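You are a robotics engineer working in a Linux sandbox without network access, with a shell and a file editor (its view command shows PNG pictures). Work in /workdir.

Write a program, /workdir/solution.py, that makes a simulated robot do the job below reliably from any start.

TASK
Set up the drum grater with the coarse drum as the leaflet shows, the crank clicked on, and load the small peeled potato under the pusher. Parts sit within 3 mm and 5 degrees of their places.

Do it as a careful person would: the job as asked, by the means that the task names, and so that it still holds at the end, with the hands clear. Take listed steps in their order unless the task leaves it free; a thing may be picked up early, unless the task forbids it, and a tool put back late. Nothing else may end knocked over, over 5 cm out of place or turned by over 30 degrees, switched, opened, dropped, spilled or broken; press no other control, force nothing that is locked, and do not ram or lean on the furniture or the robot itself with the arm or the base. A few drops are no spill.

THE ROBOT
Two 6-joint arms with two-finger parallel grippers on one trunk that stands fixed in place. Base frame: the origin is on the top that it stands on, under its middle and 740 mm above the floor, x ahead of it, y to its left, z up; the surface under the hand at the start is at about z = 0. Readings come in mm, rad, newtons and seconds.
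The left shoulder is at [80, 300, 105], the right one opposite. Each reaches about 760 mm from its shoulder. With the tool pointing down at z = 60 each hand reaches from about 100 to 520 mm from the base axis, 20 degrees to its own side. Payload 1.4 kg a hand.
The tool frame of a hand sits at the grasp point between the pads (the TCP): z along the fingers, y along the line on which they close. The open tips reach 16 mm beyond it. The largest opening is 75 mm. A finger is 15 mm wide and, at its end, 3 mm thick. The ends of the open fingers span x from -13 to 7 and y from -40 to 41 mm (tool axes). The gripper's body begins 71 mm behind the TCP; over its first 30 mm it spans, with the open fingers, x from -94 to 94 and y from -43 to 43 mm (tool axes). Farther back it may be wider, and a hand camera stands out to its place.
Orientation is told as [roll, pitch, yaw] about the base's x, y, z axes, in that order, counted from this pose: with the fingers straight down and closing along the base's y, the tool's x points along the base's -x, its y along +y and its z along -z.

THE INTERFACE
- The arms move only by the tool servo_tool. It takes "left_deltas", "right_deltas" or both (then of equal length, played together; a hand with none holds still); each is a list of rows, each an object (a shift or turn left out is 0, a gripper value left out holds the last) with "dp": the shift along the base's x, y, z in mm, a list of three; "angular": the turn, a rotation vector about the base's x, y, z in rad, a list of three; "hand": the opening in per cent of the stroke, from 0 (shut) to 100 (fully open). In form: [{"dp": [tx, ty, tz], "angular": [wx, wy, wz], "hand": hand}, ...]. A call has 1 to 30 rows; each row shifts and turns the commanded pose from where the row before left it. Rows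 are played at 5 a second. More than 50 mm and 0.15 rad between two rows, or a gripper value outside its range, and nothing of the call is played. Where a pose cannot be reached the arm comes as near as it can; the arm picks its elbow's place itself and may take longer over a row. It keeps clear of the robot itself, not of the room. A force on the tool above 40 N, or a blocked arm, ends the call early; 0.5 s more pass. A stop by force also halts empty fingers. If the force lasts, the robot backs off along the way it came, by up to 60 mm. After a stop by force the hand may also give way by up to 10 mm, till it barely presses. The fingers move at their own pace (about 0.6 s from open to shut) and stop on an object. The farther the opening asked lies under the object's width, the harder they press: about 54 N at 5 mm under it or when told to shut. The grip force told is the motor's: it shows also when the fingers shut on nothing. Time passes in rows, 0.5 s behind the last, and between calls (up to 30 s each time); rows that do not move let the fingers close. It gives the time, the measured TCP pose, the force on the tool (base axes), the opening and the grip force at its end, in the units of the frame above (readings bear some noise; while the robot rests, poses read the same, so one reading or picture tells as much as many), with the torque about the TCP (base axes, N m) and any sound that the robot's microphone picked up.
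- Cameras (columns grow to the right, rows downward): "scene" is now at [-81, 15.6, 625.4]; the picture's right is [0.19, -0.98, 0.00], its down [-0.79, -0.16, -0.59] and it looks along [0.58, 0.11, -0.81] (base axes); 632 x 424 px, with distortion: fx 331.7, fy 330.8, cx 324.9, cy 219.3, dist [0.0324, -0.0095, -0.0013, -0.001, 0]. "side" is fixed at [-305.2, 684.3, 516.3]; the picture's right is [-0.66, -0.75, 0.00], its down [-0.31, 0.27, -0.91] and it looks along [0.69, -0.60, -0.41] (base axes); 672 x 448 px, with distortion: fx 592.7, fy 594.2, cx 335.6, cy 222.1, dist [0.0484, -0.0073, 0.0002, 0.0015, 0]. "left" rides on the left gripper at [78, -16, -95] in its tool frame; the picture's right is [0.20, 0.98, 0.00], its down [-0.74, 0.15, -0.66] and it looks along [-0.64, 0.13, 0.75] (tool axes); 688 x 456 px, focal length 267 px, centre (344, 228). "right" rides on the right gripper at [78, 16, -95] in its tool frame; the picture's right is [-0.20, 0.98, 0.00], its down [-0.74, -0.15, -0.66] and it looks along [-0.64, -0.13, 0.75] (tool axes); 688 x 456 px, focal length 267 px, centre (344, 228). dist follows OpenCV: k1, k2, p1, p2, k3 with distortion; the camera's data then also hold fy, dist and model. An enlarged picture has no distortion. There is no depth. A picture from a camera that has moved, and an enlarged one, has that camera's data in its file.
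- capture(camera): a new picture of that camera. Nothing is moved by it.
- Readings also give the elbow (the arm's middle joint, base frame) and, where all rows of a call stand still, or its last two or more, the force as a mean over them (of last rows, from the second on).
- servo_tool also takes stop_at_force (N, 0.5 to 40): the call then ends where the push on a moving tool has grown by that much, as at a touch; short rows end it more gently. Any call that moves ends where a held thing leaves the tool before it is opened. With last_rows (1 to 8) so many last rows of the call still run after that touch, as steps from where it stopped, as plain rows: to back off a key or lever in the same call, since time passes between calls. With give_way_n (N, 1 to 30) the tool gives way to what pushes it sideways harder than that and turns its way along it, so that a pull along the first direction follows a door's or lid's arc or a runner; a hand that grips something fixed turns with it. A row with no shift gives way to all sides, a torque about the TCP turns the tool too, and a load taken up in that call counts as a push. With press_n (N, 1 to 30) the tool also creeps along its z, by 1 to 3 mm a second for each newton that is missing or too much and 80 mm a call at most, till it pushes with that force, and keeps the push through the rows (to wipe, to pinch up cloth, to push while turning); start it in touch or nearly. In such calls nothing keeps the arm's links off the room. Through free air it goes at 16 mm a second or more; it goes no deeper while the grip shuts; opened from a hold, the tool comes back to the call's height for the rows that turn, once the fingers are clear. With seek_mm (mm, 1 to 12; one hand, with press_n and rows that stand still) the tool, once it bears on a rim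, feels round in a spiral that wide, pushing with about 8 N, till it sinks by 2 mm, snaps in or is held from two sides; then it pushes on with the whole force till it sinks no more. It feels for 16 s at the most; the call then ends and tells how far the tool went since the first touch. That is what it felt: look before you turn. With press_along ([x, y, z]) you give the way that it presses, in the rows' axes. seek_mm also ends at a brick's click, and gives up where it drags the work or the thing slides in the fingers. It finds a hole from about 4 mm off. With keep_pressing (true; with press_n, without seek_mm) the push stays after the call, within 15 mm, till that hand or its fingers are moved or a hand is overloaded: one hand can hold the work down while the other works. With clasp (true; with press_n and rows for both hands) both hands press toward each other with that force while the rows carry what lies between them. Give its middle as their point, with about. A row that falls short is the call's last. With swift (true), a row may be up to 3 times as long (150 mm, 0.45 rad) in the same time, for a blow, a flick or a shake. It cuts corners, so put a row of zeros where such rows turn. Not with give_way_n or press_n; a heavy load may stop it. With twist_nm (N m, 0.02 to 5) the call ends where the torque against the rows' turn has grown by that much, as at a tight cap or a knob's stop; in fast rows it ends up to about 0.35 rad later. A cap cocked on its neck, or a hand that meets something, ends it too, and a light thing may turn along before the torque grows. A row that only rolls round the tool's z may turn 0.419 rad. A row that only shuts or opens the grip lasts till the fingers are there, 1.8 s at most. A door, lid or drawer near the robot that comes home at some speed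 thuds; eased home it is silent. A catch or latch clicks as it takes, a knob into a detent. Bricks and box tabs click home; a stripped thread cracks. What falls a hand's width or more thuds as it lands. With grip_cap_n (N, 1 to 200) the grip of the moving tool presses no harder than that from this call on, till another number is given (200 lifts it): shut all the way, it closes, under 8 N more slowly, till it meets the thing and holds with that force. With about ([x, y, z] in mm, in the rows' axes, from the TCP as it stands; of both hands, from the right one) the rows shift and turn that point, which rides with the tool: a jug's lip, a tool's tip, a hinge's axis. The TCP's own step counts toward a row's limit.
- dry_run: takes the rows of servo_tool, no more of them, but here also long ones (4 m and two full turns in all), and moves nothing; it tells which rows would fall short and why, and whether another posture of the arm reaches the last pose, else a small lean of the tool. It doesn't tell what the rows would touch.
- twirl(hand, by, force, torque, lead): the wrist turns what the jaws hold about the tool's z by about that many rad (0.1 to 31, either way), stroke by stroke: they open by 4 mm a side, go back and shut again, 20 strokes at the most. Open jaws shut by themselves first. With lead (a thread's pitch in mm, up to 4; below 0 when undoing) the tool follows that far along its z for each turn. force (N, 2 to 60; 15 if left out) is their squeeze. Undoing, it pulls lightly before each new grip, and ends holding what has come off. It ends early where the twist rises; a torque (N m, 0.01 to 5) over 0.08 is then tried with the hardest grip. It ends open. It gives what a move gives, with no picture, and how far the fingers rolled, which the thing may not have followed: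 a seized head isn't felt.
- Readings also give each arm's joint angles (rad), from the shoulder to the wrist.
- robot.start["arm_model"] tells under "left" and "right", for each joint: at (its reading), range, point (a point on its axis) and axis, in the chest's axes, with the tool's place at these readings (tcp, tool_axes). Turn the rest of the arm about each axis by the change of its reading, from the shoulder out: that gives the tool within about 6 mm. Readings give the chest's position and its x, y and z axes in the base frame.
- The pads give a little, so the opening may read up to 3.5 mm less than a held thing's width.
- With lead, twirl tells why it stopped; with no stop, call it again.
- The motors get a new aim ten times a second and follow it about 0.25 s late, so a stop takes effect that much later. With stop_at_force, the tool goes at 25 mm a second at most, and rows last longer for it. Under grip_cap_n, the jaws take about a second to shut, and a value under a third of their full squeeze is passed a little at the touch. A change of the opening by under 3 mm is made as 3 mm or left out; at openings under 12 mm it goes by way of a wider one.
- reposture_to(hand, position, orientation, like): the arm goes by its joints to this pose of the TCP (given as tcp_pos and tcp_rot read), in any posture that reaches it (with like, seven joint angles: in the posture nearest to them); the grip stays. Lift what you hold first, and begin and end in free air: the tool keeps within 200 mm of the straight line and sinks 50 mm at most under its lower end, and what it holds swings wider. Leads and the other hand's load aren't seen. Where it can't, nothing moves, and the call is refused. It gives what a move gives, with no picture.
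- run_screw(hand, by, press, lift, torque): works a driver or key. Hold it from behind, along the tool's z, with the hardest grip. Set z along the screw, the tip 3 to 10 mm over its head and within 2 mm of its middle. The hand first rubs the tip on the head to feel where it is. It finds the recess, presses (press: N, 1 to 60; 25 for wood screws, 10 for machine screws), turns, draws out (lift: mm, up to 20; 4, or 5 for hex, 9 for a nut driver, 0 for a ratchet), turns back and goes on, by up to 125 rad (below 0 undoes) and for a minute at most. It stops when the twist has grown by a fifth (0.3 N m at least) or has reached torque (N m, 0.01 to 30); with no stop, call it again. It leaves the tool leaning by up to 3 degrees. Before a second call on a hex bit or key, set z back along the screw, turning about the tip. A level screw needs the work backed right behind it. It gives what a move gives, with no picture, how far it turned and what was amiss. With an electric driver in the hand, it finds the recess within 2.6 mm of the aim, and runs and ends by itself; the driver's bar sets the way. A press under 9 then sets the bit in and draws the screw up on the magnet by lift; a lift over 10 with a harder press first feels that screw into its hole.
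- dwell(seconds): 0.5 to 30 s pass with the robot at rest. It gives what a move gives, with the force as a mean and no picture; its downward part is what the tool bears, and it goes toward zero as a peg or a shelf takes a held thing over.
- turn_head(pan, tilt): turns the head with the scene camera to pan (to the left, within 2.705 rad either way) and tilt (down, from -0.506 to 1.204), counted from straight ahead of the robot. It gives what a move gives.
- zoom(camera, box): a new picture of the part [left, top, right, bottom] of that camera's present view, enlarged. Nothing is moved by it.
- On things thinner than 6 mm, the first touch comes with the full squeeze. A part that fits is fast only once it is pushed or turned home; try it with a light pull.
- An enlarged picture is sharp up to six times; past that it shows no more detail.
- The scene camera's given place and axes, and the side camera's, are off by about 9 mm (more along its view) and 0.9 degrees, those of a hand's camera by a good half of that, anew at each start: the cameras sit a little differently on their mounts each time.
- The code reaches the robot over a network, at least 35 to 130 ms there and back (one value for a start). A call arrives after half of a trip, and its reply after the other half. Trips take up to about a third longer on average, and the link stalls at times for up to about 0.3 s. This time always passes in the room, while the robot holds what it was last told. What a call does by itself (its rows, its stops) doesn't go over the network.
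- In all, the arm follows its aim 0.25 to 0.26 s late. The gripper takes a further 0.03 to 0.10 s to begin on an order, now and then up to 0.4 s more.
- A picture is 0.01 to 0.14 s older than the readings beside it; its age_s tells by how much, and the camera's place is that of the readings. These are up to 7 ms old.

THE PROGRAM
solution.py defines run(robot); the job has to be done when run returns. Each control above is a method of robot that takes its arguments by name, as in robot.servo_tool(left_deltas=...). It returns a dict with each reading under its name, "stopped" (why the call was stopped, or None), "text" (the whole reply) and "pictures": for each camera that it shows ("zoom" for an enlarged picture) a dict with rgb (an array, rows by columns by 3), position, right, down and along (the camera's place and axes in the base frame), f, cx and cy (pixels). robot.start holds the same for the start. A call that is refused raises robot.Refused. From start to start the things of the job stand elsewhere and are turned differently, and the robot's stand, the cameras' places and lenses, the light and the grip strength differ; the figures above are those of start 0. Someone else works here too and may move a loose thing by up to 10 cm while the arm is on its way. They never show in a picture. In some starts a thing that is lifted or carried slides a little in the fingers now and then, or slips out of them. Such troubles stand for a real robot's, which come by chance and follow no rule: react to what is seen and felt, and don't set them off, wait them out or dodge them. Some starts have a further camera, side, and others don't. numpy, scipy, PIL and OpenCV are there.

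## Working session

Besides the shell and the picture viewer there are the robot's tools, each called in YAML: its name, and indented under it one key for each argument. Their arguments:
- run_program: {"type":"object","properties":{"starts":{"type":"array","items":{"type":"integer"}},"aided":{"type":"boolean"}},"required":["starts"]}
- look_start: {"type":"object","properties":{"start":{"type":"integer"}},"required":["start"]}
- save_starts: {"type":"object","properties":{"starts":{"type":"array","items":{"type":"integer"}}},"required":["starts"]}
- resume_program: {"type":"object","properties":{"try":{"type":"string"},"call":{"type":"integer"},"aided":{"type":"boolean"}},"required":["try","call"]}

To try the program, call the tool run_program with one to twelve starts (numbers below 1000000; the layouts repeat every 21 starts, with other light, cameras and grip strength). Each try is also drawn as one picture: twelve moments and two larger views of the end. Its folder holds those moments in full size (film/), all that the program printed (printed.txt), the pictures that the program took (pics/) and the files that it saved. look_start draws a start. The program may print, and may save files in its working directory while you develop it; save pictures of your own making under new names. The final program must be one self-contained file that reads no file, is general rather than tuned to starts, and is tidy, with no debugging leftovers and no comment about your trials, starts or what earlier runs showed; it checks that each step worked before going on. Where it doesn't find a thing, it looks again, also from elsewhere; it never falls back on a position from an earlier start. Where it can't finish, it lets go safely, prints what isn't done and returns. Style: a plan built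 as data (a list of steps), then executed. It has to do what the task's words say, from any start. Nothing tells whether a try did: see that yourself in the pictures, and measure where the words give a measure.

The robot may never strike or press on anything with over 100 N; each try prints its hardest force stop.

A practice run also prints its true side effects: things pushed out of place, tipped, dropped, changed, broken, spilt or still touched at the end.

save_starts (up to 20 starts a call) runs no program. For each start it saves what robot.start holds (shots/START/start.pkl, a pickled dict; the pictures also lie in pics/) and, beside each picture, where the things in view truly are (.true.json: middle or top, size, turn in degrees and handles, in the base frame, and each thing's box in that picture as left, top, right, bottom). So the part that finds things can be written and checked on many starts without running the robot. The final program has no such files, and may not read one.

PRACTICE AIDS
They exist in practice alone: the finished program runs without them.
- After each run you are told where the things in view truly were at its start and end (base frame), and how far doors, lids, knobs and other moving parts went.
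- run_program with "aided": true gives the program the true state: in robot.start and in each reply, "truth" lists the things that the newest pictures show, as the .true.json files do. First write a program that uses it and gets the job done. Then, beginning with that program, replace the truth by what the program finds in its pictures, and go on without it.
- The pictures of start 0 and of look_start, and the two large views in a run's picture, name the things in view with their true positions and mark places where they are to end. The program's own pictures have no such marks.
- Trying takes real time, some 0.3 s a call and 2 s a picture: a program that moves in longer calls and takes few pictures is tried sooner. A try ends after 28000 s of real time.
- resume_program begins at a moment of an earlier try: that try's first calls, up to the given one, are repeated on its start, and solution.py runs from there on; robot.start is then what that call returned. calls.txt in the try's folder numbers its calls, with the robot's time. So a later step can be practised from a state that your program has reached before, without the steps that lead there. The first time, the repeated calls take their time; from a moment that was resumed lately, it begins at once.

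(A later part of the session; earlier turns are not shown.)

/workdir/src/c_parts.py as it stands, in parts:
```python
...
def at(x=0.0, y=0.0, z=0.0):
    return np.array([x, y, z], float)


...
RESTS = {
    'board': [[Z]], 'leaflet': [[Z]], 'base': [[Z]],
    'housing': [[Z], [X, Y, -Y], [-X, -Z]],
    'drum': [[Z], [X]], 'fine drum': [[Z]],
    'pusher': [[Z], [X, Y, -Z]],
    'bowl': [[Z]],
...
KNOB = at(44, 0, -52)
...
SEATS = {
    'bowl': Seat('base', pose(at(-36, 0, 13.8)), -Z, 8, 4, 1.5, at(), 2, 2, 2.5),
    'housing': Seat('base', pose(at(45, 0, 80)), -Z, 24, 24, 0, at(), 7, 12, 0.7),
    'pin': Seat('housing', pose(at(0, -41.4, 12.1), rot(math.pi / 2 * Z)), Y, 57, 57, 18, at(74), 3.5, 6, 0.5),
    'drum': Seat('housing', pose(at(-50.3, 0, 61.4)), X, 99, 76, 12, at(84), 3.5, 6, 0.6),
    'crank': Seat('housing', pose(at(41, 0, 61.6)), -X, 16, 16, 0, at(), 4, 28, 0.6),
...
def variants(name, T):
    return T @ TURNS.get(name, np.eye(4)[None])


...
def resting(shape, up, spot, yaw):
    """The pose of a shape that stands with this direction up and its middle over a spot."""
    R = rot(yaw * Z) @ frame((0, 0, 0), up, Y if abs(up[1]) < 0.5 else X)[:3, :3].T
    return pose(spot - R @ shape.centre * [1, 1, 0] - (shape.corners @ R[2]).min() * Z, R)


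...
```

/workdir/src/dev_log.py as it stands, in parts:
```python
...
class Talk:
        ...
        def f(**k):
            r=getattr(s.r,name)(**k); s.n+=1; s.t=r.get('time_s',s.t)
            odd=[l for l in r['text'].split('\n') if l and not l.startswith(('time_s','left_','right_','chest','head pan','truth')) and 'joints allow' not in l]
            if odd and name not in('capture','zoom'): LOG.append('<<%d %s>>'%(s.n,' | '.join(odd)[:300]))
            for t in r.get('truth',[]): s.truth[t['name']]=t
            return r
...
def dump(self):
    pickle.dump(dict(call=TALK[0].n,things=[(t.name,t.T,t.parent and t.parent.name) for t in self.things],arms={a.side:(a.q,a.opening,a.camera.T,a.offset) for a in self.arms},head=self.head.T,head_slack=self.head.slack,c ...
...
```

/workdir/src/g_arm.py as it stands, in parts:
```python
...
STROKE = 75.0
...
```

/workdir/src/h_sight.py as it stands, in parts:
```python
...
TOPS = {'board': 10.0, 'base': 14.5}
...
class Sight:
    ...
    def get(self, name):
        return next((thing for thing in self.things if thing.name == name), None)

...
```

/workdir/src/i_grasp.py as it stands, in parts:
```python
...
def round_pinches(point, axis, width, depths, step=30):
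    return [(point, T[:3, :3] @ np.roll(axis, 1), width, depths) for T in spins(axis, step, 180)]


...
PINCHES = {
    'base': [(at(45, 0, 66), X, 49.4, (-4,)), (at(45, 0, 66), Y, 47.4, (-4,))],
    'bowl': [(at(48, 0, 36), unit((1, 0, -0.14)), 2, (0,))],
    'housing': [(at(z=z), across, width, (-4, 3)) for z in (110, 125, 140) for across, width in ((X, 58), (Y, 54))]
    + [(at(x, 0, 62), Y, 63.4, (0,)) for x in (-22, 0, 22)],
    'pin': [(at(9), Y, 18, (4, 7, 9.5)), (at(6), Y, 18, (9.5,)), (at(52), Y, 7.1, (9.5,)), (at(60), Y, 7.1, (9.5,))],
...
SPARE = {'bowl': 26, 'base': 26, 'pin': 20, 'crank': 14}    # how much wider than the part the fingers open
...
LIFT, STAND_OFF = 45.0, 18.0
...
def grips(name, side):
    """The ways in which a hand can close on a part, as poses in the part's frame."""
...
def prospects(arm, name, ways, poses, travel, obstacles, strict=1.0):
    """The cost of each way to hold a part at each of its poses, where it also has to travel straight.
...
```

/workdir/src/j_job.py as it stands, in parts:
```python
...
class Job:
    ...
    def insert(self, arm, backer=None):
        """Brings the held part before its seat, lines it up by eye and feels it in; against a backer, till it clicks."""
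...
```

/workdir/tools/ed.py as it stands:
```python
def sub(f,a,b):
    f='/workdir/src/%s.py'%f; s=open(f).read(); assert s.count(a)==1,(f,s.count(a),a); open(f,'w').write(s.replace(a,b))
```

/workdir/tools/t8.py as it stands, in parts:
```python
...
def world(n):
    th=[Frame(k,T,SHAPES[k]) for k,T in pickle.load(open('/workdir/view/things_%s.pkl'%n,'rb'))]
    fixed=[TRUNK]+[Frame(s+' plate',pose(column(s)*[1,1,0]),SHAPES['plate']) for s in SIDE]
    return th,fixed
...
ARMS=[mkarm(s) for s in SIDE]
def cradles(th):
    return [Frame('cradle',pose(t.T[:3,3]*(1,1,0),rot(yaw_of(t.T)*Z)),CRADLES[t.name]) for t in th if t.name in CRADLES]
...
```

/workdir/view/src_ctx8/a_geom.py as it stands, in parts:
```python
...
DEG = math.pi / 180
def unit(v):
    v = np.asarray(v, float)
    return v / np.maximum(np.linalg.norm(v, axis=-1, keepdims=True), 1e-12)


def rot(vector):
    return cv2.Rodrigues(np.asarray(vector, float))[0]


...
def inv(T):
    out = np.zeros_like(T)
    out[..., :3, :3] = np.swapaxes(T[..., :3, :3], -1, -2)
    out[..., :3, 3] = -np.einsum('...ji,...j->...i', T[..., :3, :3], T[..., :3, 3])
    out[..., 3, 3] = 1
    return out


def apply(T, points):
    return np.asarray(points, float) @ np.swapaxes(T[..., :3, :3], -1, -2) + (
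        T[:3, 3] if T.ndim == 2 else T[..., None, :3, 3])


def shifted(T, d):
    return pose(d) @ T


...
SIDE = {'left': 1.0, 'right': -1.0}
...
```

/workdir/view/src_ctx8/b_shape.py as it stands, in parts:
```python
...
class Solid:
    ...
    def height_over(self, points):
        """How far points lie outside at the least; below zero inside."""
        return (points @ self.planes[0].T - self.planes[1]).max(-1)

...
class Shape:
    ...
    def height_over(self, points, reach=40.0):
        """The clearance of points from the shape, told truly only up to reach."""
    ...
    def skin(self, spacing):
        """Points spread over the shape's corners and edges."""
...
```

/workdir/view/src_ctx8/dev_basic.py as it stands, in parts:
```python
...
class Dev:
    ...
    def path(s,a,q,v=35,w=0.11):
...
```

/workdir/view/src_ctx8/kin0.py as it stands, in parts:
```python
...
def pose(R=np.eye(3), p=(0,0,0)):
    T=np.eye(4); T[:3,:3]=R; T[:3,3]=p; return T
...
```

```bash
cd /workdir/runs; grep -l "left the tool\|thud" */log.txt | while read f; do echo "== $f"; grep -B7 -A7 "<<.*\(left the tool\|thud\)" $f | grep -E "pick|insert|hand_over|left the tool|thud|survey|put_down" | grep -v TROUBLE | cut -c1-210; done 2>/dev/null | tail -70
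```

```text
== 023_start6/log.txt
  [376 440s 513r] insert left
    . <<377 stopped in row 3 (left hand): the held thing left the tool; the commanded pose is now the measured one>>
    [379 443s 519r] put_down left 
== 026_start1/log.txt
    . <<674 heard: thud>>
  [694 866s 1074r] survey 80 missing [] bas[247,-126,52] fin[359,67,38] hou<0.1 0.4> bow<0.0 1.4> dru<0.1 1.4> pus[353,-474,47] pot[173,69,22] pin<0.9 2.8> cra[168,-209,12]
== 026_start6/log.txt
  [1477 1562s 2211r] insert right left
    . <<1478 heard: thud, thud | stopped in row 10 (right hand): the held thing left the tool; the commanded pose is now the measured one>>
  [1500 1594s 2254r] survey 199 missing [] bas[281,-124,52] fin[360,68,38] hou<0.5 0.3> dru<0.2 1.0> pus[387,-473,47] pot[163,200,22] pin<1.1 2.8> bow<0.0 1.4> cra[395,-362,22]
    . <<1586 heard: thud>>
  [1606 1727s 2482r] survey 212 missing [] bas[281,-124,52] fin[360,68,38] hou<0.7 0.3> dru<1.9 0.9> pus[387,-473,47] pot[163,200,22] pin<1.1 3.2> bow<0.0 1.5> cra[244,-210,22]
== 026_start8/log.txt
    . <<810 heard: thud>>
  [830 1062s 1367r] survey 90 missing [] bas[252,-139,52] fin[360,56,38] hou<0.5 0.5> bow<0.0 1.7> dru<0.2 0.4> pus[397,-538,42] pot[171,209,22] pin<0.8 2.7> cra[230,-264,4]
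== 029_start47/log.txt
  [613 824s 1163r] insert right left
    . <<614 heard: thud | stopped in row 8 (right hand): the held thing left the tool; the commanded pose is now the measured one>>
  [636 856s 1211r] survey 73 missing [] bas[256,-127,52] fin[358,67,39] hou<-0.5 0.7> bow<0.0 1.2> dru<0.1 0.5> pot[199,165,32] pin<1.0 2.6> pus[216,-535,42] cra[309,-348,22]
    . <<661 stopped in row 1 (right hand): the held thing left the tool; the commanded pose is now the measured one>> opening 0.0
  [676 936s 1322r] survey 78 missing [] bas[256,-127,52] fin[358,67,39] hou<-0.6 0.7> bow<0.0 1.3> dru<0.2 1.0> pot[199,165,32] pin<1.1 2.4> pus[216,-535,42] cra[317,-344,21]
  [676 936s 1339r] pick right crank grip([ 44.   0. -52.] w21 back48)
== 030_start45/log.txt
  [604 753s 1208r] insert right left
    . <<607 heard: thud, thud | stopped in row 5 (right hand): the held thing left the tool; the commanded pose is now the measured one>>
  [629 786s 1262r] survey 73 missing ['crank'] bas[236,-127,52] fin[356,56,39] hou<0.8 0.6> bow<0.0 1.6> dru<-0.2 0.5> pus[396,-459,47] pot[233,171,32] pin<0.6 2.0>
  [793 1030s 1618r] put_down right 
    . <<794 stopped in row 10 (right hand): the held thing left the tool; the commanded pose is now the measured one>>
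  [809 1058s 1666r] survey 90 missing [] bas[237,-127,52] fin[356,56,39] hou<0.6 0.7> bow<0.0 1.6> dru<-0.2 0.2> pus[396,-459,47] pot[233,171,32] pin<0.9 2.0> cra[447,-384,13]
== 030_start51/log.txt
  [838 1065s 1758r] pick right pusher grip([ 0.  0. 69.] w29 back48)
    . opening 28.8 <<859 stopped in row 9 (right hand): the held thing left the tool; the commanded pose is now the measured one>>
  [874 1110s 1815r] survey 96 missing [] fin[409,218,39] hou<-0.9 0.1> bow<0.0 0.9> dru<0.4 0.3> pin<1.3 2.4> bas[310,32,52] cra<-0.5 1.0> pot<0.0 0.0> pus[453,-293,47]
== 030_start53/log.txt
  [158 194s 340r] pick right housing grip([  0.   0. 140.] w54 back71)
    . opening 53.6 <<181 stopped in row 9 (right hand): the held thing left the tool; the commanded pose is now the measured one>>
  [196 241s 407r] survey 22 missing [] bas[322,28,52] fin[410,218,38] bow<0.0 0.7> dru[304,217,39] pus[393,-324,47] pot[224,285,22] cra[298,-275,21] pin[286,-151,32] hou[446,-192,88]
```

```bash
cd /workdir; cat tools/t8.py; cat tools/stats.py; cat src/a_geom.py | sed -n 1,166p
```

```text
from lib import *
import pickle
use(globals(),'a_geom','b_shape','c_parts','d_view','e_fit','f_space','g_arm','h_sight','i_grasp')
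def world(n):
    th=[Frame(k,T,SHAPES[k]) for k,T in pickle.load(open('/workdir/view/things_%s.pkl'%n,'rb'))]
    fixed=[TRUNK]+[Frame(s+' plate',pose(column(s)*[1,1,0]),SHAPES['plate']) for s in SIDE]
    return th,fixed
def describe(side,H):
    q,room=inverse(side,H)
    return 'p%s z%s x%s room %.2f'%(np.round(H[:3,3]),np.round(H[:3,2],1),np.round(H[:3,0],1),room)
def mkarm(s):
    T=forward(s,np.array([-1.65,-0.1,1.55,1.3,0,0])*(-SIDE[s],1,1,1,1,1))
    return Arm(s,{s+'_tcp_pos':T[:3,3],s+'_tcp_rot':Rotation.from_matrix(T[:3,:3]@TOOL_DOWN).as_euler('xyz'),s+'_opening':40,s+'_ft_force':(0,0,0)})
ARMS=[mkarm(s) for s in SIDE]
def cradles(th):
    return [Frame('cradle',pose(t.T[:3,3]*(1,1,0),rot(yaw_of(t.T)*Z)),CRADLES[t.name]) for t in th if t.name in CRADLES]
if __name__=='__main__':
  for n,bx in itertools.product(sys.argv[1].split(','),map(float,sys.argv[2:])):
    th,fixed=world(n); get=lambda k:[t for t in th if t.name==k][0]
    fixed+=cradles(th)
    y=np.mean([t.T[1,3] for t in th if t.name=='board'])
    get('base').local=pose((bx,y,0),rot(-Z*math.pi/2)); short=[]
    for name,seat in SEATS.items():
        if not any(t.name==name for t in th): continue
        thing=get(name); P=get(seat.on).T; t0=time.time(); line=''
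        if name not in os.environ.get('P',name): thing.local=P@seat.local; continue
        spot=at(*thing.centre[:2],np.round(apply(thing.T,thing.shape.corners)[:,2].min(),-1))
        for leg in range(3):
            obs={s:[t for t in th if t is not thing]+fixed for s in ARMS}
            for strict in (1,0.6,0.2):
                it=Itinerary(thing,P,obs,lambda:[spot,at(120,150),at(120,-150)],strict)
                cost,arm,g,start=it.first_grip()
                if np.isfinite(cost): break
            else: short.append(name+' NONE'); break
            short.append(('%s '%name[:3] if leg==0 else '>')+arm.side[0]+'%.1f'%LOG[-1][1]+('!' if strict<1 else ''))
            line+=' %s %s w%d %s cost %s'%(arm.side,np.round(g.point),g.width,describe(arm.side,start@g.local),np.round(LOG[-1],1))
            c,kind,*d=it.next_leg(arm,g)
            if kind=='pass':
                H=forward(arm.side,d[0]); T=H@inv(g.local)
                line+='\n        offer '+describe(arm.side,H); arm=it.other[arm]; g=d[1]
                line+='\n        take %s '%np.round(g.point)+describe(arm.side,T@g.local); short.append('pass%.1f'%c)
                c,kind,*d=it.next_leg(arm,g)
            if kind=='seat':
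                ends,extra,back=goals(name,P); cc=prospects(arm,name,[g],ends,back,obs[arm])[:,0]+extra
                line+='\n        -> '+describe(arm.side,ends[cc.argmin()]@g.local)+' extra %.1f'%extra[cc.argmin()]; short[-1]+='/%.1f'%c; break
            thing.local=d[0]; line+='\n        rest at %s'%np.round(thing.centre)
        thing.local=P@seat.local
        if os.environ.get('V'): print('  ',name,line,'%.1fs'%(time.time()-t0))
    print(n,bx,round(y),' '.join(short),flush=True)
  import resource; print('peak MB',resource.getrusage(0).ru_maxrss//1024,'cpu',round(time.process_time()))
import sys,re,glob
for f in sorted(sum([glob.glob('/workdir/runs/%s_start*/log.txt'%r) for r in sys.argv[1:]],[])):
    out=[];cur=''
    for l in open(f):
        m=re.match(r'\[\d+ (\d+)s \d+r\] (fit|push_home|slide_on_crank|click_crank|hang_crank|set_base) (\w+)',l)
        if m: out.append(' %s%s'%({'fit':'','push_home':'^','slide_on_crank':'','click_crank':'!','hang_crank':'~','set_base':''}[m[2]],m[3][:3]))
        if '] hand_over' in l: out.append('H')
        if '] put_down' in l: out.append('T')
        if 'TROUBLE' in l: out.append('[X %s]'%l.split('TROUBLE ')[1].strip().replace('a move ended early: ','')[:28])
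        if 'CRASH' in l: out.append('[CRASH]')
        for v in re.findall(r' left (-?\d+\.\d)',l): out.append('(%d)'%round(float(v)))
        m=re.search(r'/(\d+)/(\d+)/\d+ <<\d+ heard: snap',l)
        if m: out.append('s%s'%m[2])
    print(f.split('/')[-2],''.join(out))
import collections
import functools
import itertools
import math
import re

import cv2
import numpy as np
from scipy.spatial.distance import cdist
from scipy.spatial.transform import Rotation

# ----------------------------------------------------------------------------
# Poses: 4 x 4 matrices, millimetres and radians
# ----------------------------------------------------------------------------

X, Y, Z = np.eye(3)
DEG = math.pi / 180


def unit(v):
    v = np.asarray(v, float)
    return v / np.maximum(np.linalg.norm(v, axis=-1, keepdims=True), 1e-12)


def rot(vector):
    return cv2.Rodrigues(np.asarray(vector, float))[0]


def rotvec(R):
    return Rotation.from_matrix(R).as_rotvec()


def pose(p=(0, 0, 0), R=np.eye(3)):
    T = np.eye(4)
    T[:3, :3], T[:3, 3] = R, p
    return T


def turn(vector, about=(0, 0, 0)):
    R = rot(vector)
    return pose(about - R @ np.asarray(about, float), R)


def frame(p, z, y):
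    """The pose at p whose z axis is z and whose y axis lies nearest to y."""
    z = unit(z)
    x = unit(np.cross(y, z))
    return pose(p, np.column_stack([x, np.cross(z, x), z]))


def inv(T):
    out = np.zeros_like(T)
    out[..., :3, :3] = np.swapaxes(T[..., :3, :3], -1, -2)
    out[..., :3, 3] = -np.einsum('...ji,...j->...i', T[..., :3, :3], T[..., :3, 3])
    out[..., 3, 3] = 1
    return out


def apply(T, points):
    return np.asarray(points, float) @ np.swapaxes(T[..., :3, :3], -1, -2) + (
        T[:3, 3] if T.ndim == 2 else T[..., None, :3, 3])


def shifted(T, d):
    return pose(d) @ T


def nudged(T, step):
    """T shifted by step[:3] and turned by step[3:] about its own origin."""
    return pose(T[:3, 3] + step[:3], rot(step[3:]) @ T[:3, :3])


def step_to(A, B):
    return np.concatenate([B[:3, 3] - A[:3, 3], rotvec(B[:3, :3] @ A[:3, :3].T)])


def gap(A, B):
    step = step_to(A, B)
    return np.linalg.norm(step[:3]), np.linalg.norm(step[3:])


def wrap(angle):
    return (angle + math.pi) % (2 * math.pi) - math.pi


def yaw_of(T):
    return math.atan2(T[1, 0], T[0, 0])


# ----------------------------------------------------------------------------
# Arm kinematics
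# ----------------------------------------------------------------------------

SIDE = {'left': 1.0, 'right': -1.0}
OTHER = {'left': 'right', 'right': 'left'}
TOOL_DOWN = np.diag([-1.0, 1.0, -1.0])
UPPER_ARM, FOREARM, FOREARM_BEND, WRIST = 264.0, 252.24, 0.24017, 74.04
TOOL_AHEAD, TOOL_ASIDE = 166.3, 44.0
Q_LOW = np.array([-2.5, -1.536, 0.035, -1.536, -1.536, -2.059])
Q_HIGH = np.array([2.5, 2.059, 3.054, 1.536, 1.536, 2.059])
NEAREST = 60.0    # any nearer to its column's axis, the wrist leaves the first joint ill defined


def column(side):
    return np.array([60.0, 300 * SIDE[side], 105.0])


def chain(side, q):
    """Points (shoulder, elbow, wrist, wrist end), joint axes and tool pose."""
    q = np.asarray(q, float)
    angle = [q[..., i, None] for i in range(6)]
    out = np.cos(angle[0]) * X + np.sin(angle[0]) * Y
    across = np.cos(angle[0]) * Y - np.sin(angle[0]) * X

    def leaning(a):
        return np.sin(a) * out + np.cos(a) * Z

    pitch = angle[1] + angle[2] + angle[3]
    shoulder = column(side) + 20 * out
    elbow = shoulder + UPPER_ARM * leaning(angle[1])
    wrist = elbow + FOREARM * leaning(angle[1] + angle[2] - FOREARM_BEND)
    end = wrist + WRIST * leaning(pitch)
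    z = np.cos(angle[4]) * leaning(pitch) + np.sin(angle[4]) * across
    x0 = leaning(pitch + math.pi / 2)
    x = np.cos(angle[5]) * x0 + np.sin(angle[5]) * np.cross(z, x0)
    T = np.zeros(q.shape[:-1] + (4, 4))
    T[..., :3, :] = np.stack([x, np.cross(z, x), z, end + TOOL_AHEAD * z + TOOL_ASIDE * x], -1)
    T[..., 3, 3] = 1
    return (shoulder, elbow, wrist, end), (Z + 0 * z, across, across, across, -x0, z), T


def forward(side, q):
    return chain(side, q)[2]


def jacobian(side, q):
    (shoulder, elbow, wrist, end), axes, T = chain(side, q)
    pivots = (column(side), shoulder, elbow, wrist, end, end)
    return np.array([np.concatenate([np.cross(a, T[:3, 3] - p), a]) for a, p in zip(axes, pivots)]).T


def inverse(side, T):
    """Joint angles for tool poses, and how far inside their ranges they lie."""
    x, z = T[..., :3, 0], T[..., :3, 2]
    end = T[..., :3, 3] - TOOL_AHEAD * z - TOOL_ASIDE * x - column(side)
    q1 = np.arctan2(end[..., 1], end[..., 0])
    c, s = np.cos(q1), np.sin(q1)
    pitch = np.arctan2(z[..., 0] * c + z[..., 1] * s, z[..., 2])
    q5 = np.arcsin(np.clip(z[..., 1] * c - z[..., 0] * s, -1, 1))
    r = np.hypot(end[..., 0], end[..., 1]) - 20 - WRIST * np.sin(pitch)
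    h = end[..., 2] - WRIST * np.cos(pitch)
    cos_elbow = (r * r + h * h - UPPER_ARM ** 2 - FOREARM ** 2) / (2 * UPPER_ARM * FOREARM)
    bend = np.arccos(np.clip(cos_elbow, -1, 1))
    q2 = np.arctan2(r, h) - np.arctan2(FOREARM * np.sin(bend), UPPER_ARM + FOREARM * np.cos(bend))
    q3 = bend + FOREARM_BEND
    x0 = np.stack([np.cos(pitch) * c, np.cos(pitch) * s, -np.sin(pitch)], -1)
    q6 = np.arctan2((x * np.cross(z, x0)).sum(-1), (x * x0).sum(-1))
    q = np.stack([q1, q2, q3, wrap(pitch - q2 - q3), q5, q6], -1)
    room = np.minimum(q - Q_LOW, Q_HIGH - q).min(-1)
    folding = (np.hypot(end[..., 0], end[..., 1]) - NEAREST) / 200
    return q, np.minimum.reduce([room, bend - 0.3, 1.4 - np.abs(q5), folding])


def read_pose(reply, side):
    R = Rotation.from_euler('xyz', reply[side + '_tcp_rot']).as_matrix() @ TOOL_DOWN
    return pose(reply[side + '_tcp_pos'], R)
```

```bash
cd /workdir; cp -r src view/src_ctx9; cat src/b_shape.py | sed -n 60,206p; cat tools/ed.py tools/lib.py
```

```text
    for k, (i, j) in enumerate([(1, 1), (-1, 1), (-1, -1), (1, -1)]):
        for a in (k + np.linspace(0, 1, 6 if radius else 1)) * math.pi / 2:
            points.append([i * (length / 2 - radius) + radius * math.cos(a),
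                           j * (width / 2 - radius) + radius * math.sin(a), 0])
    return np.array(points) + centre


def lathe(colour, profile, axis=Z, origin=(0, 0, 0), corners=40, lines=True):
    """A round body from (place along the axis, radius) pairs."""
    return Solid(colour, [circle(origin + h * axis, r, axis, corners) for h, r in profile], lines)


def block(colour, x, y, z, radius=0.0, lines=True):
    """A box from its spans along x, y and z."""
    middle = np.array([sum(x) / 2, sum(y) / 2, 0])
    return Solid(colour, [oblong(middle + h * Z, x[1] - x[0], y[1] - y[0], radius) for h in z], lines)


class Shape:
    """A rigid thing made of solids."""

    def __init__(self, *solids):
        self.solids = solids
        self.corners = np.concatenate([s.corners for s in solids])
        self.centre = (self.corners.min(0) + self.corners.max(0)) / 2
        self.half = self.corners.max(0) - self.centre
        self.radius = np.linalg.norm(self.corners - self.centre, axis=1).max()
        self.edges = np.concatenate([s.edges for s in solids])
        self.colours = np.concatenate([np.full(len(s.edges), s.colour) for s in solids])
        bend = (self.edges[:, 2] * self.edges[:, 3]).sum(1)
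        self.crisp = (bend < math.cos(28 * DEG)) | (self.edges[:, 2] == self.edges[:, 3]).all(1)

    def lines(self, eye, count):
        """Evenly spread points on the lines that face the eye.

        Gives their edges, their places along these, and whether they are on an outline.
        """
        a, b, n1, n2 = self.edges.transpose(1, 0, 2)
        sight = unit(eye - a)
        f1, f2 = (n1 * sight).sum(1), (n2 * sight).sum(1)
        outline = (f1 > 0) != (f2 > 0)
        shown = np.flatnonzero(outline | self.crisp & (np.minimum(f1, f2) > 0.05))
        length = np.linalg.norm(np.cross(b[shown] - a[shown], sight[shown]), axis=1) + 1e-9
        ends = np.cumsum(length)
        at = (np.arange(count) + 0.5) / count * ends[-1]
        k = np.searchsorted(ends, at)
        return shown[k], 1 - (ends[k] - at) / length[k], outline[shown[k]]

    def on_edges(self, edge, t):
        return self.edges[edge, 0] + t[:, None] * (self.edges[edge, 1] - self.edges[edge, 0])

    def hides(self, eye, points):
        rays = points - eye
        length = np.linalg.norm(rays, axis=1)
        hidden = np.zeros(len(points), bool)
        for solid in self.solids:
            to = solid.centre - eye
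            ahead = rays @ to / length
            near = np.flatnonzero(~hidden & (to @ to - ahead ** 2 < solid.radius ** 2)
                                  & (ahead - solid.radius < length))
            if len(near) and (to @ to > (solid.radius + 12) ** 2 or solid.height_over(eye) > 12):
                hidden[near] = solid.blocks(eye, rays[near])
        return hidden

    def height_over(self, points, reach=40.0):
        """The clearance of points from the shape, told truly only up to reach."""
        out = np.full(len(points), reach)
        near = np.flatnonzero((np.abs(points - self.centre) < self.half + reach).all(1))
        for solid in self.solids if len(near) else ():
            close = near[(np.abs(points[near] - solid.centre) < solid.half + reach).all(1)]
            out[close] = np.minimum(out[close], solid.height_over(points[close]))
        return out

    @functools.lru_cache(maxsize=200)
    def skin(self, spacing):
        """Points spread over the shape's corners and edges."""
        a, b = np.concatenate([s.wires for s in self.solids]).transpose(1, 0, 2)
        points = np.concatenate([np.linspace(p, q, int(np.linalg.norm(q - p) / spacing * 2) + 2) for p, q in zip(a, b)])
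        chosen, distance = [], np.linalg.norm(points - self.centre, axis=1) + spacing
        while distance.max() > 0.6 * spacing:
            chosen.append(points[distance.argmax()])
            distance = np.minimum(distance, np.linalg.norm(points - chosen[-1], axis=1))
        return np.array(chosen)


class Bowl(Shape):
    """A round shape that is open at the top, so that a finger can reach in."""

    def __init__(self, colour, profile):
        super().__init__(lathe(colour, profile))
        corners = np.array([(0, 0), *profile], float)
        self.wall = np.concatenate([np.linspace(a, b, 16) for a, b in zip(corners, corners[1:])])

    def height_over(self, points, reach=40.0):
        out = np.full(len(points), reach)
        near = (np.abs(points - self.centre) < self.half + reach).all(1)
        flat = np.column_stack([points[near, 2], np.hypot(points[near, 0], points[near, 1])])
        out[near] = np.minimum(cdist(flat, self.wall).min(1) - 1, reach)
        return out


class Balls:
    """A rough shape made of spheres."""

    def __init__(self, centres, radii):
        self.centres, self.radii = centres, radii

    def hides(self, eye, points):
        rays, to = points - eye, self.centres - eye
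        t = np.clip(rays @ to.T / (rays ** 2).sum(1)[:, None], 0, 1)
        return (np.linalg.norm(t[..., None] * rays[:, None] - to, axis=-1) < self.radii).any(1)

    def height_over(self, points, reach=40.0):
        return np.minimum((cdist(points, self.centres) - self.radii).min(1), reach)


class Frame:
    """A pose that is counted from a parent frame, or from the robot's base."""

    def __init__(self, name, T=np.eye(4), shape=None, parent=None):
        self.name, self.local, self.shape, self.parent = name, T, shape, parent
        self.slack, self.support = np.zeros((6, 6)), 0.0

    @property
    def T(self):
        return self.local if self.parent is None else self.parent.T @ self.local

    @property
    def centre(self):
        return apply(self.T, self.shape.centre)

    def lineage(self):
        return [self] + (self.parent.lineage() if self.parent else [])

    def attach(self, parent, T=None):
        """Hangs the frame on another parent, staying where it is or going to T."""
        T = self.T if T is None else T
        self.parent, self.local = parent, T if parent is None else inv(parent.T) @ T


def hidden_by(things, eye, points):
    hidden = np.zeros(len(points), bool)
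    for thing in things:
        back = inv(thing.T)
        open_ = np.flatnonzero(~hidden)
        hidden[open_] = thing.shape.hides(apply(back, eye), apply(back, points[open_]))
    return hidden
def sub(f,a,b):
    f='/workdir/src/%s.py'%f; s=open(f).read(); assert s.count(a)==1,(f,s.count(a),a); open(f,'w').write(s.replace(a,b))
import sys,os,time
sys.path.insert(0,'/workdir/tools')
def source(*mods):
    return '\n\n'.join(open(f'/workdir/src/{n}.py').read() for n in mods)
def use(g,*mods):
    for n in mods: exec(compile(open(f'/workdir/src/{n}.py').read(),f'/workdir/src/{n}.py','exec'),g)
SURVEYS=['013_start%d'%k for k in (0,1,2,24,4,5,6,28,8,9,10,11)]+['014_start%d'%k for k in (12,15,16,17)]
```

```bash
cd /workdir/tools; cat > /tmp/e1.py <<'EOF'
import sys; sys.path.insert(0,'/workdir/tools')
from ed import sub
sub('i_grasp',"""# The directions that may point up when a part is set down.""","""# More such places, good only for getting a part out of a tight corner.
ODD_PINCHES = {
    'pin': [(at(x), Y, 7.1, (9.5,)) for x in (28, 40, 68)],
    'drum': [(at(x), Y, 53, (7,)) for x in (22, 68)] + [(at(4, 0, 26.7), Z, 5.7, (7,)), (at(96), Y, 11.6, (7,))],
    'crank': round_pinches(at(10), X, 22, (9,), 15) + round_pinches(KNOB + 8 * X, X, 21.8, (9,), 15)
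    + [(at(12), X, 23.8, (9,)), (at(37, 0, -52), X, 37.9, (9,))] + [(at(20.7, 0, z), X, 5.3, (9,)) for z in (-20, -33)],
    'potato': round_pinches(at(), X, 43, (9,), 15),
    'pusher': round_pinches(at(z=56), Z, 17.6, (9,), 15) + [(at(z=12), X, 49.2, (9,)), (at(z=12), Y, 45.4, (9,))],
}
# The directions that may point up when a part is set down.""")
sub('i_grasp',"""def grips(name, side):""","""def grips(name, side, with_odd=False):""")
sub('i_grasp',"""in PINCHES[name]:
        opening, first = int(min(STROKE, width + SPARE.get(name, 20))), unit(np.cross(across, (0.6, 0.8, 0) if across[2] ** 2 > 0.5 else Z))
""","""in PINCHES[name] + ODD_PINCHES.get(name, []) * with_odd:
        opening = int(min(STROKE, width + (14 if with_odd else SPARE.get(name, 20))))
        first = unit(np.cross(across, (0.6, 0.8, 0) if across[2] ** 2 > 0.5 else Z))
""")
EOF
python /tmp/e1.py
cat > t26.py <<'EOF'
# feasibility of a first grip on randomly dropped parts, plain and odd
from t8 import *
rng=np.random.default_rng(0); N=int(os.environ.get('N',25))
for name in sys.argv[1].split(','):
  res=[];bad=[]; t0=time.time()
  print(name,[len(grips(name,'left',o)) for o in (False,True)],round(time.time()-t0),flush=True)
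  for n,bx in (('9',330),('2',250),('12',255),('6',285)):
    th,fixed=world(n); get=lambda k:[t for t in th if t.name==k][0]
    fixed+=cradles(th)
    y=np.mean([t.T[1,3] for t in th if t.name=='board'])
    get('base').local=pose((bx,y,0),rot(-Z*math.pi/2))
    for k,seat in SEATS.items():
        if k==name: break
        get(k).local=get(seat.on).T@seat.local
    thing=get(name); seat=SEATS[name]; a=thing.centre; b=apply(get(seat.on).T@shifted(seat.local,-(seat.clear+18)*seat.way),thing.shape.centre)
    obs=[t for t in th if t is not thing]+fixed; done=0
    while done<N:
        spot=(a+rng.uniform(0,1.0)*(b-a)+rng.normal(0,55,3))*(1,1,0)
        lev=max([TOPS[t.name] for t in th if t.name in TOPS and t.shape.height_over(apply(inv(t.T),[at(*spot[:2],5)]))[0]<0],default=0)
        ups=[u for g in RESTS[name][:2] for u in g]
        if name=='pin': ups=[at(-0.1,0,1)]
        if name=='drum': ups=[Z]
        T=resting(thing.shape,ups[rng.integers(len(ups))],spot+lev*Z,rng.uniform(0,7))
        pts=apply(T,np.vstack([thing.shape.skin(8),*(s.centre for s in thing.shape.solids)]))
        if min(o.shape.height_over(apply(inv(o.T),pts)).min() for o in obs)<-1: continue
        done+=1; r=None
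        for odd,strict in ((False,0.6),(True,0.6),(True,0.2)):
            if any(np.isfinite(prospects(arm,name,grips(name,arm.side,odd),variants(name,T),LIFT*Z,obs,strict).min()) for arm in sorted(ARMS,key=lambda a:-SIDE[a.side]*spot[1])): r=(odd,strict); break
        res.append(r)
        if r is None: bad.append((n,np.round(spot[:2]).astype(int).tolist(),np.round(spot[:2]-(bx,y)).astype(int).tolist(),lev)); pickle.dump(([(t.name,t.T) for t in th if t is not thing],T,[f.T for f in fixed[3:]]),open('/workdir/view/bad_%s_%d.pkl'%(name,len(bad)),'wb'))
  print(name,collections.Counter(res),bad[:14],round(time.time()-t0),flush=True)
EOF
export OMP_NUM_THREADS=1; (timeout 550 python t26.py crank,pusher > /tmp/o1 2>&1 &) ; N=15 timeout 550 python t26.py pin,drum,potato; cat /tmp/o1
```

```text
pin [371, 460] 1
pin Counter({(False, 0.6): 42, None: 10, (True, 0.6): 7, (True, 0.2): 1}) [('2', [15, -77], [-235, -99], 0), ('12', [161, -270], [-94, -137], 0), ('12', [155, -253], [-100, -120], 0), ('12', [143, -257], [-112, -124], 0), ('6', [139, -315], [-146, -179], 0), ('6', [192, -263], [-93, -127], 0), ('6', [184, -224], [-101, -87], 0), ('6', [124, -265], [-161, -128], 0), ('6', [206, -224], [-79, -88], 0), ('6', [144, -232], [-141, -96], 0)] 60
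drum [158, 196] 2
drum Counter({(False, 0.6): 57, (True, 0.6): 2, None: 1}) [('9', [317, 65], [-13, 39], 14.5)] 19
potato [720, 1584] 4
potato Counter({(False, 0.6): 59, (True, 0.2): 1}) [] 115
crank [1071, 1942] 8
crank Counter({(False, 0.6): 87, (True, 0.6): 13}) [] 20
pusher [398, 455] 5
pusher Counter({(False, 0.6): 97, (True, 0.6): 2, None: 1}) [('9', [438, -15], [108, -41], 0)] 17
```

```bash
cd /workdir/tools; cat > /tmp/e2.py <<'EOF'
import sys; sys.path.insert(0,'/workdir/tools')
from ed import sub
sub('i_grasp',"""    'pin': [(at(x), Y, 7.1, (9.5,)) for x in (28, 40, 68)],
""","""    'pin': [(at(x), Y, 7.1, (9.5,)) for x in (28, 40, 68)]
    + [(at(x), rot(a * DEG * Z) @ Y, width, (9.5,)) for x, width in ((8, 21.5), (40, 11)) for a in (-36, -18, 18, 36)],
""")
EOF
python /tmp/e2.py; export OMP_NUM_THREADS=1; N=25 timeout 550 python t26.py pin
```

```text
pin [371, 574] 2
pin Counter({(False, 0.6): 74, (True, 0.6): 14, None: 8, (True, 0.2): 4}) [('9', [271, -67], [-59, -93], 0), ('9', [336, -50], [6, -76], 14.5), ('2', [15, -77], [-235, -99], 0), ('12', [155, -349], [-100, -216], 0), ('12', [91, -358], [-164, -225], 0), ('6', [224, -299], [-61, -163], 10.0), ('6', [130, -274], [-155, -138], 0), ('6', [129, -325], [-156, -189], 0)] 93
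```

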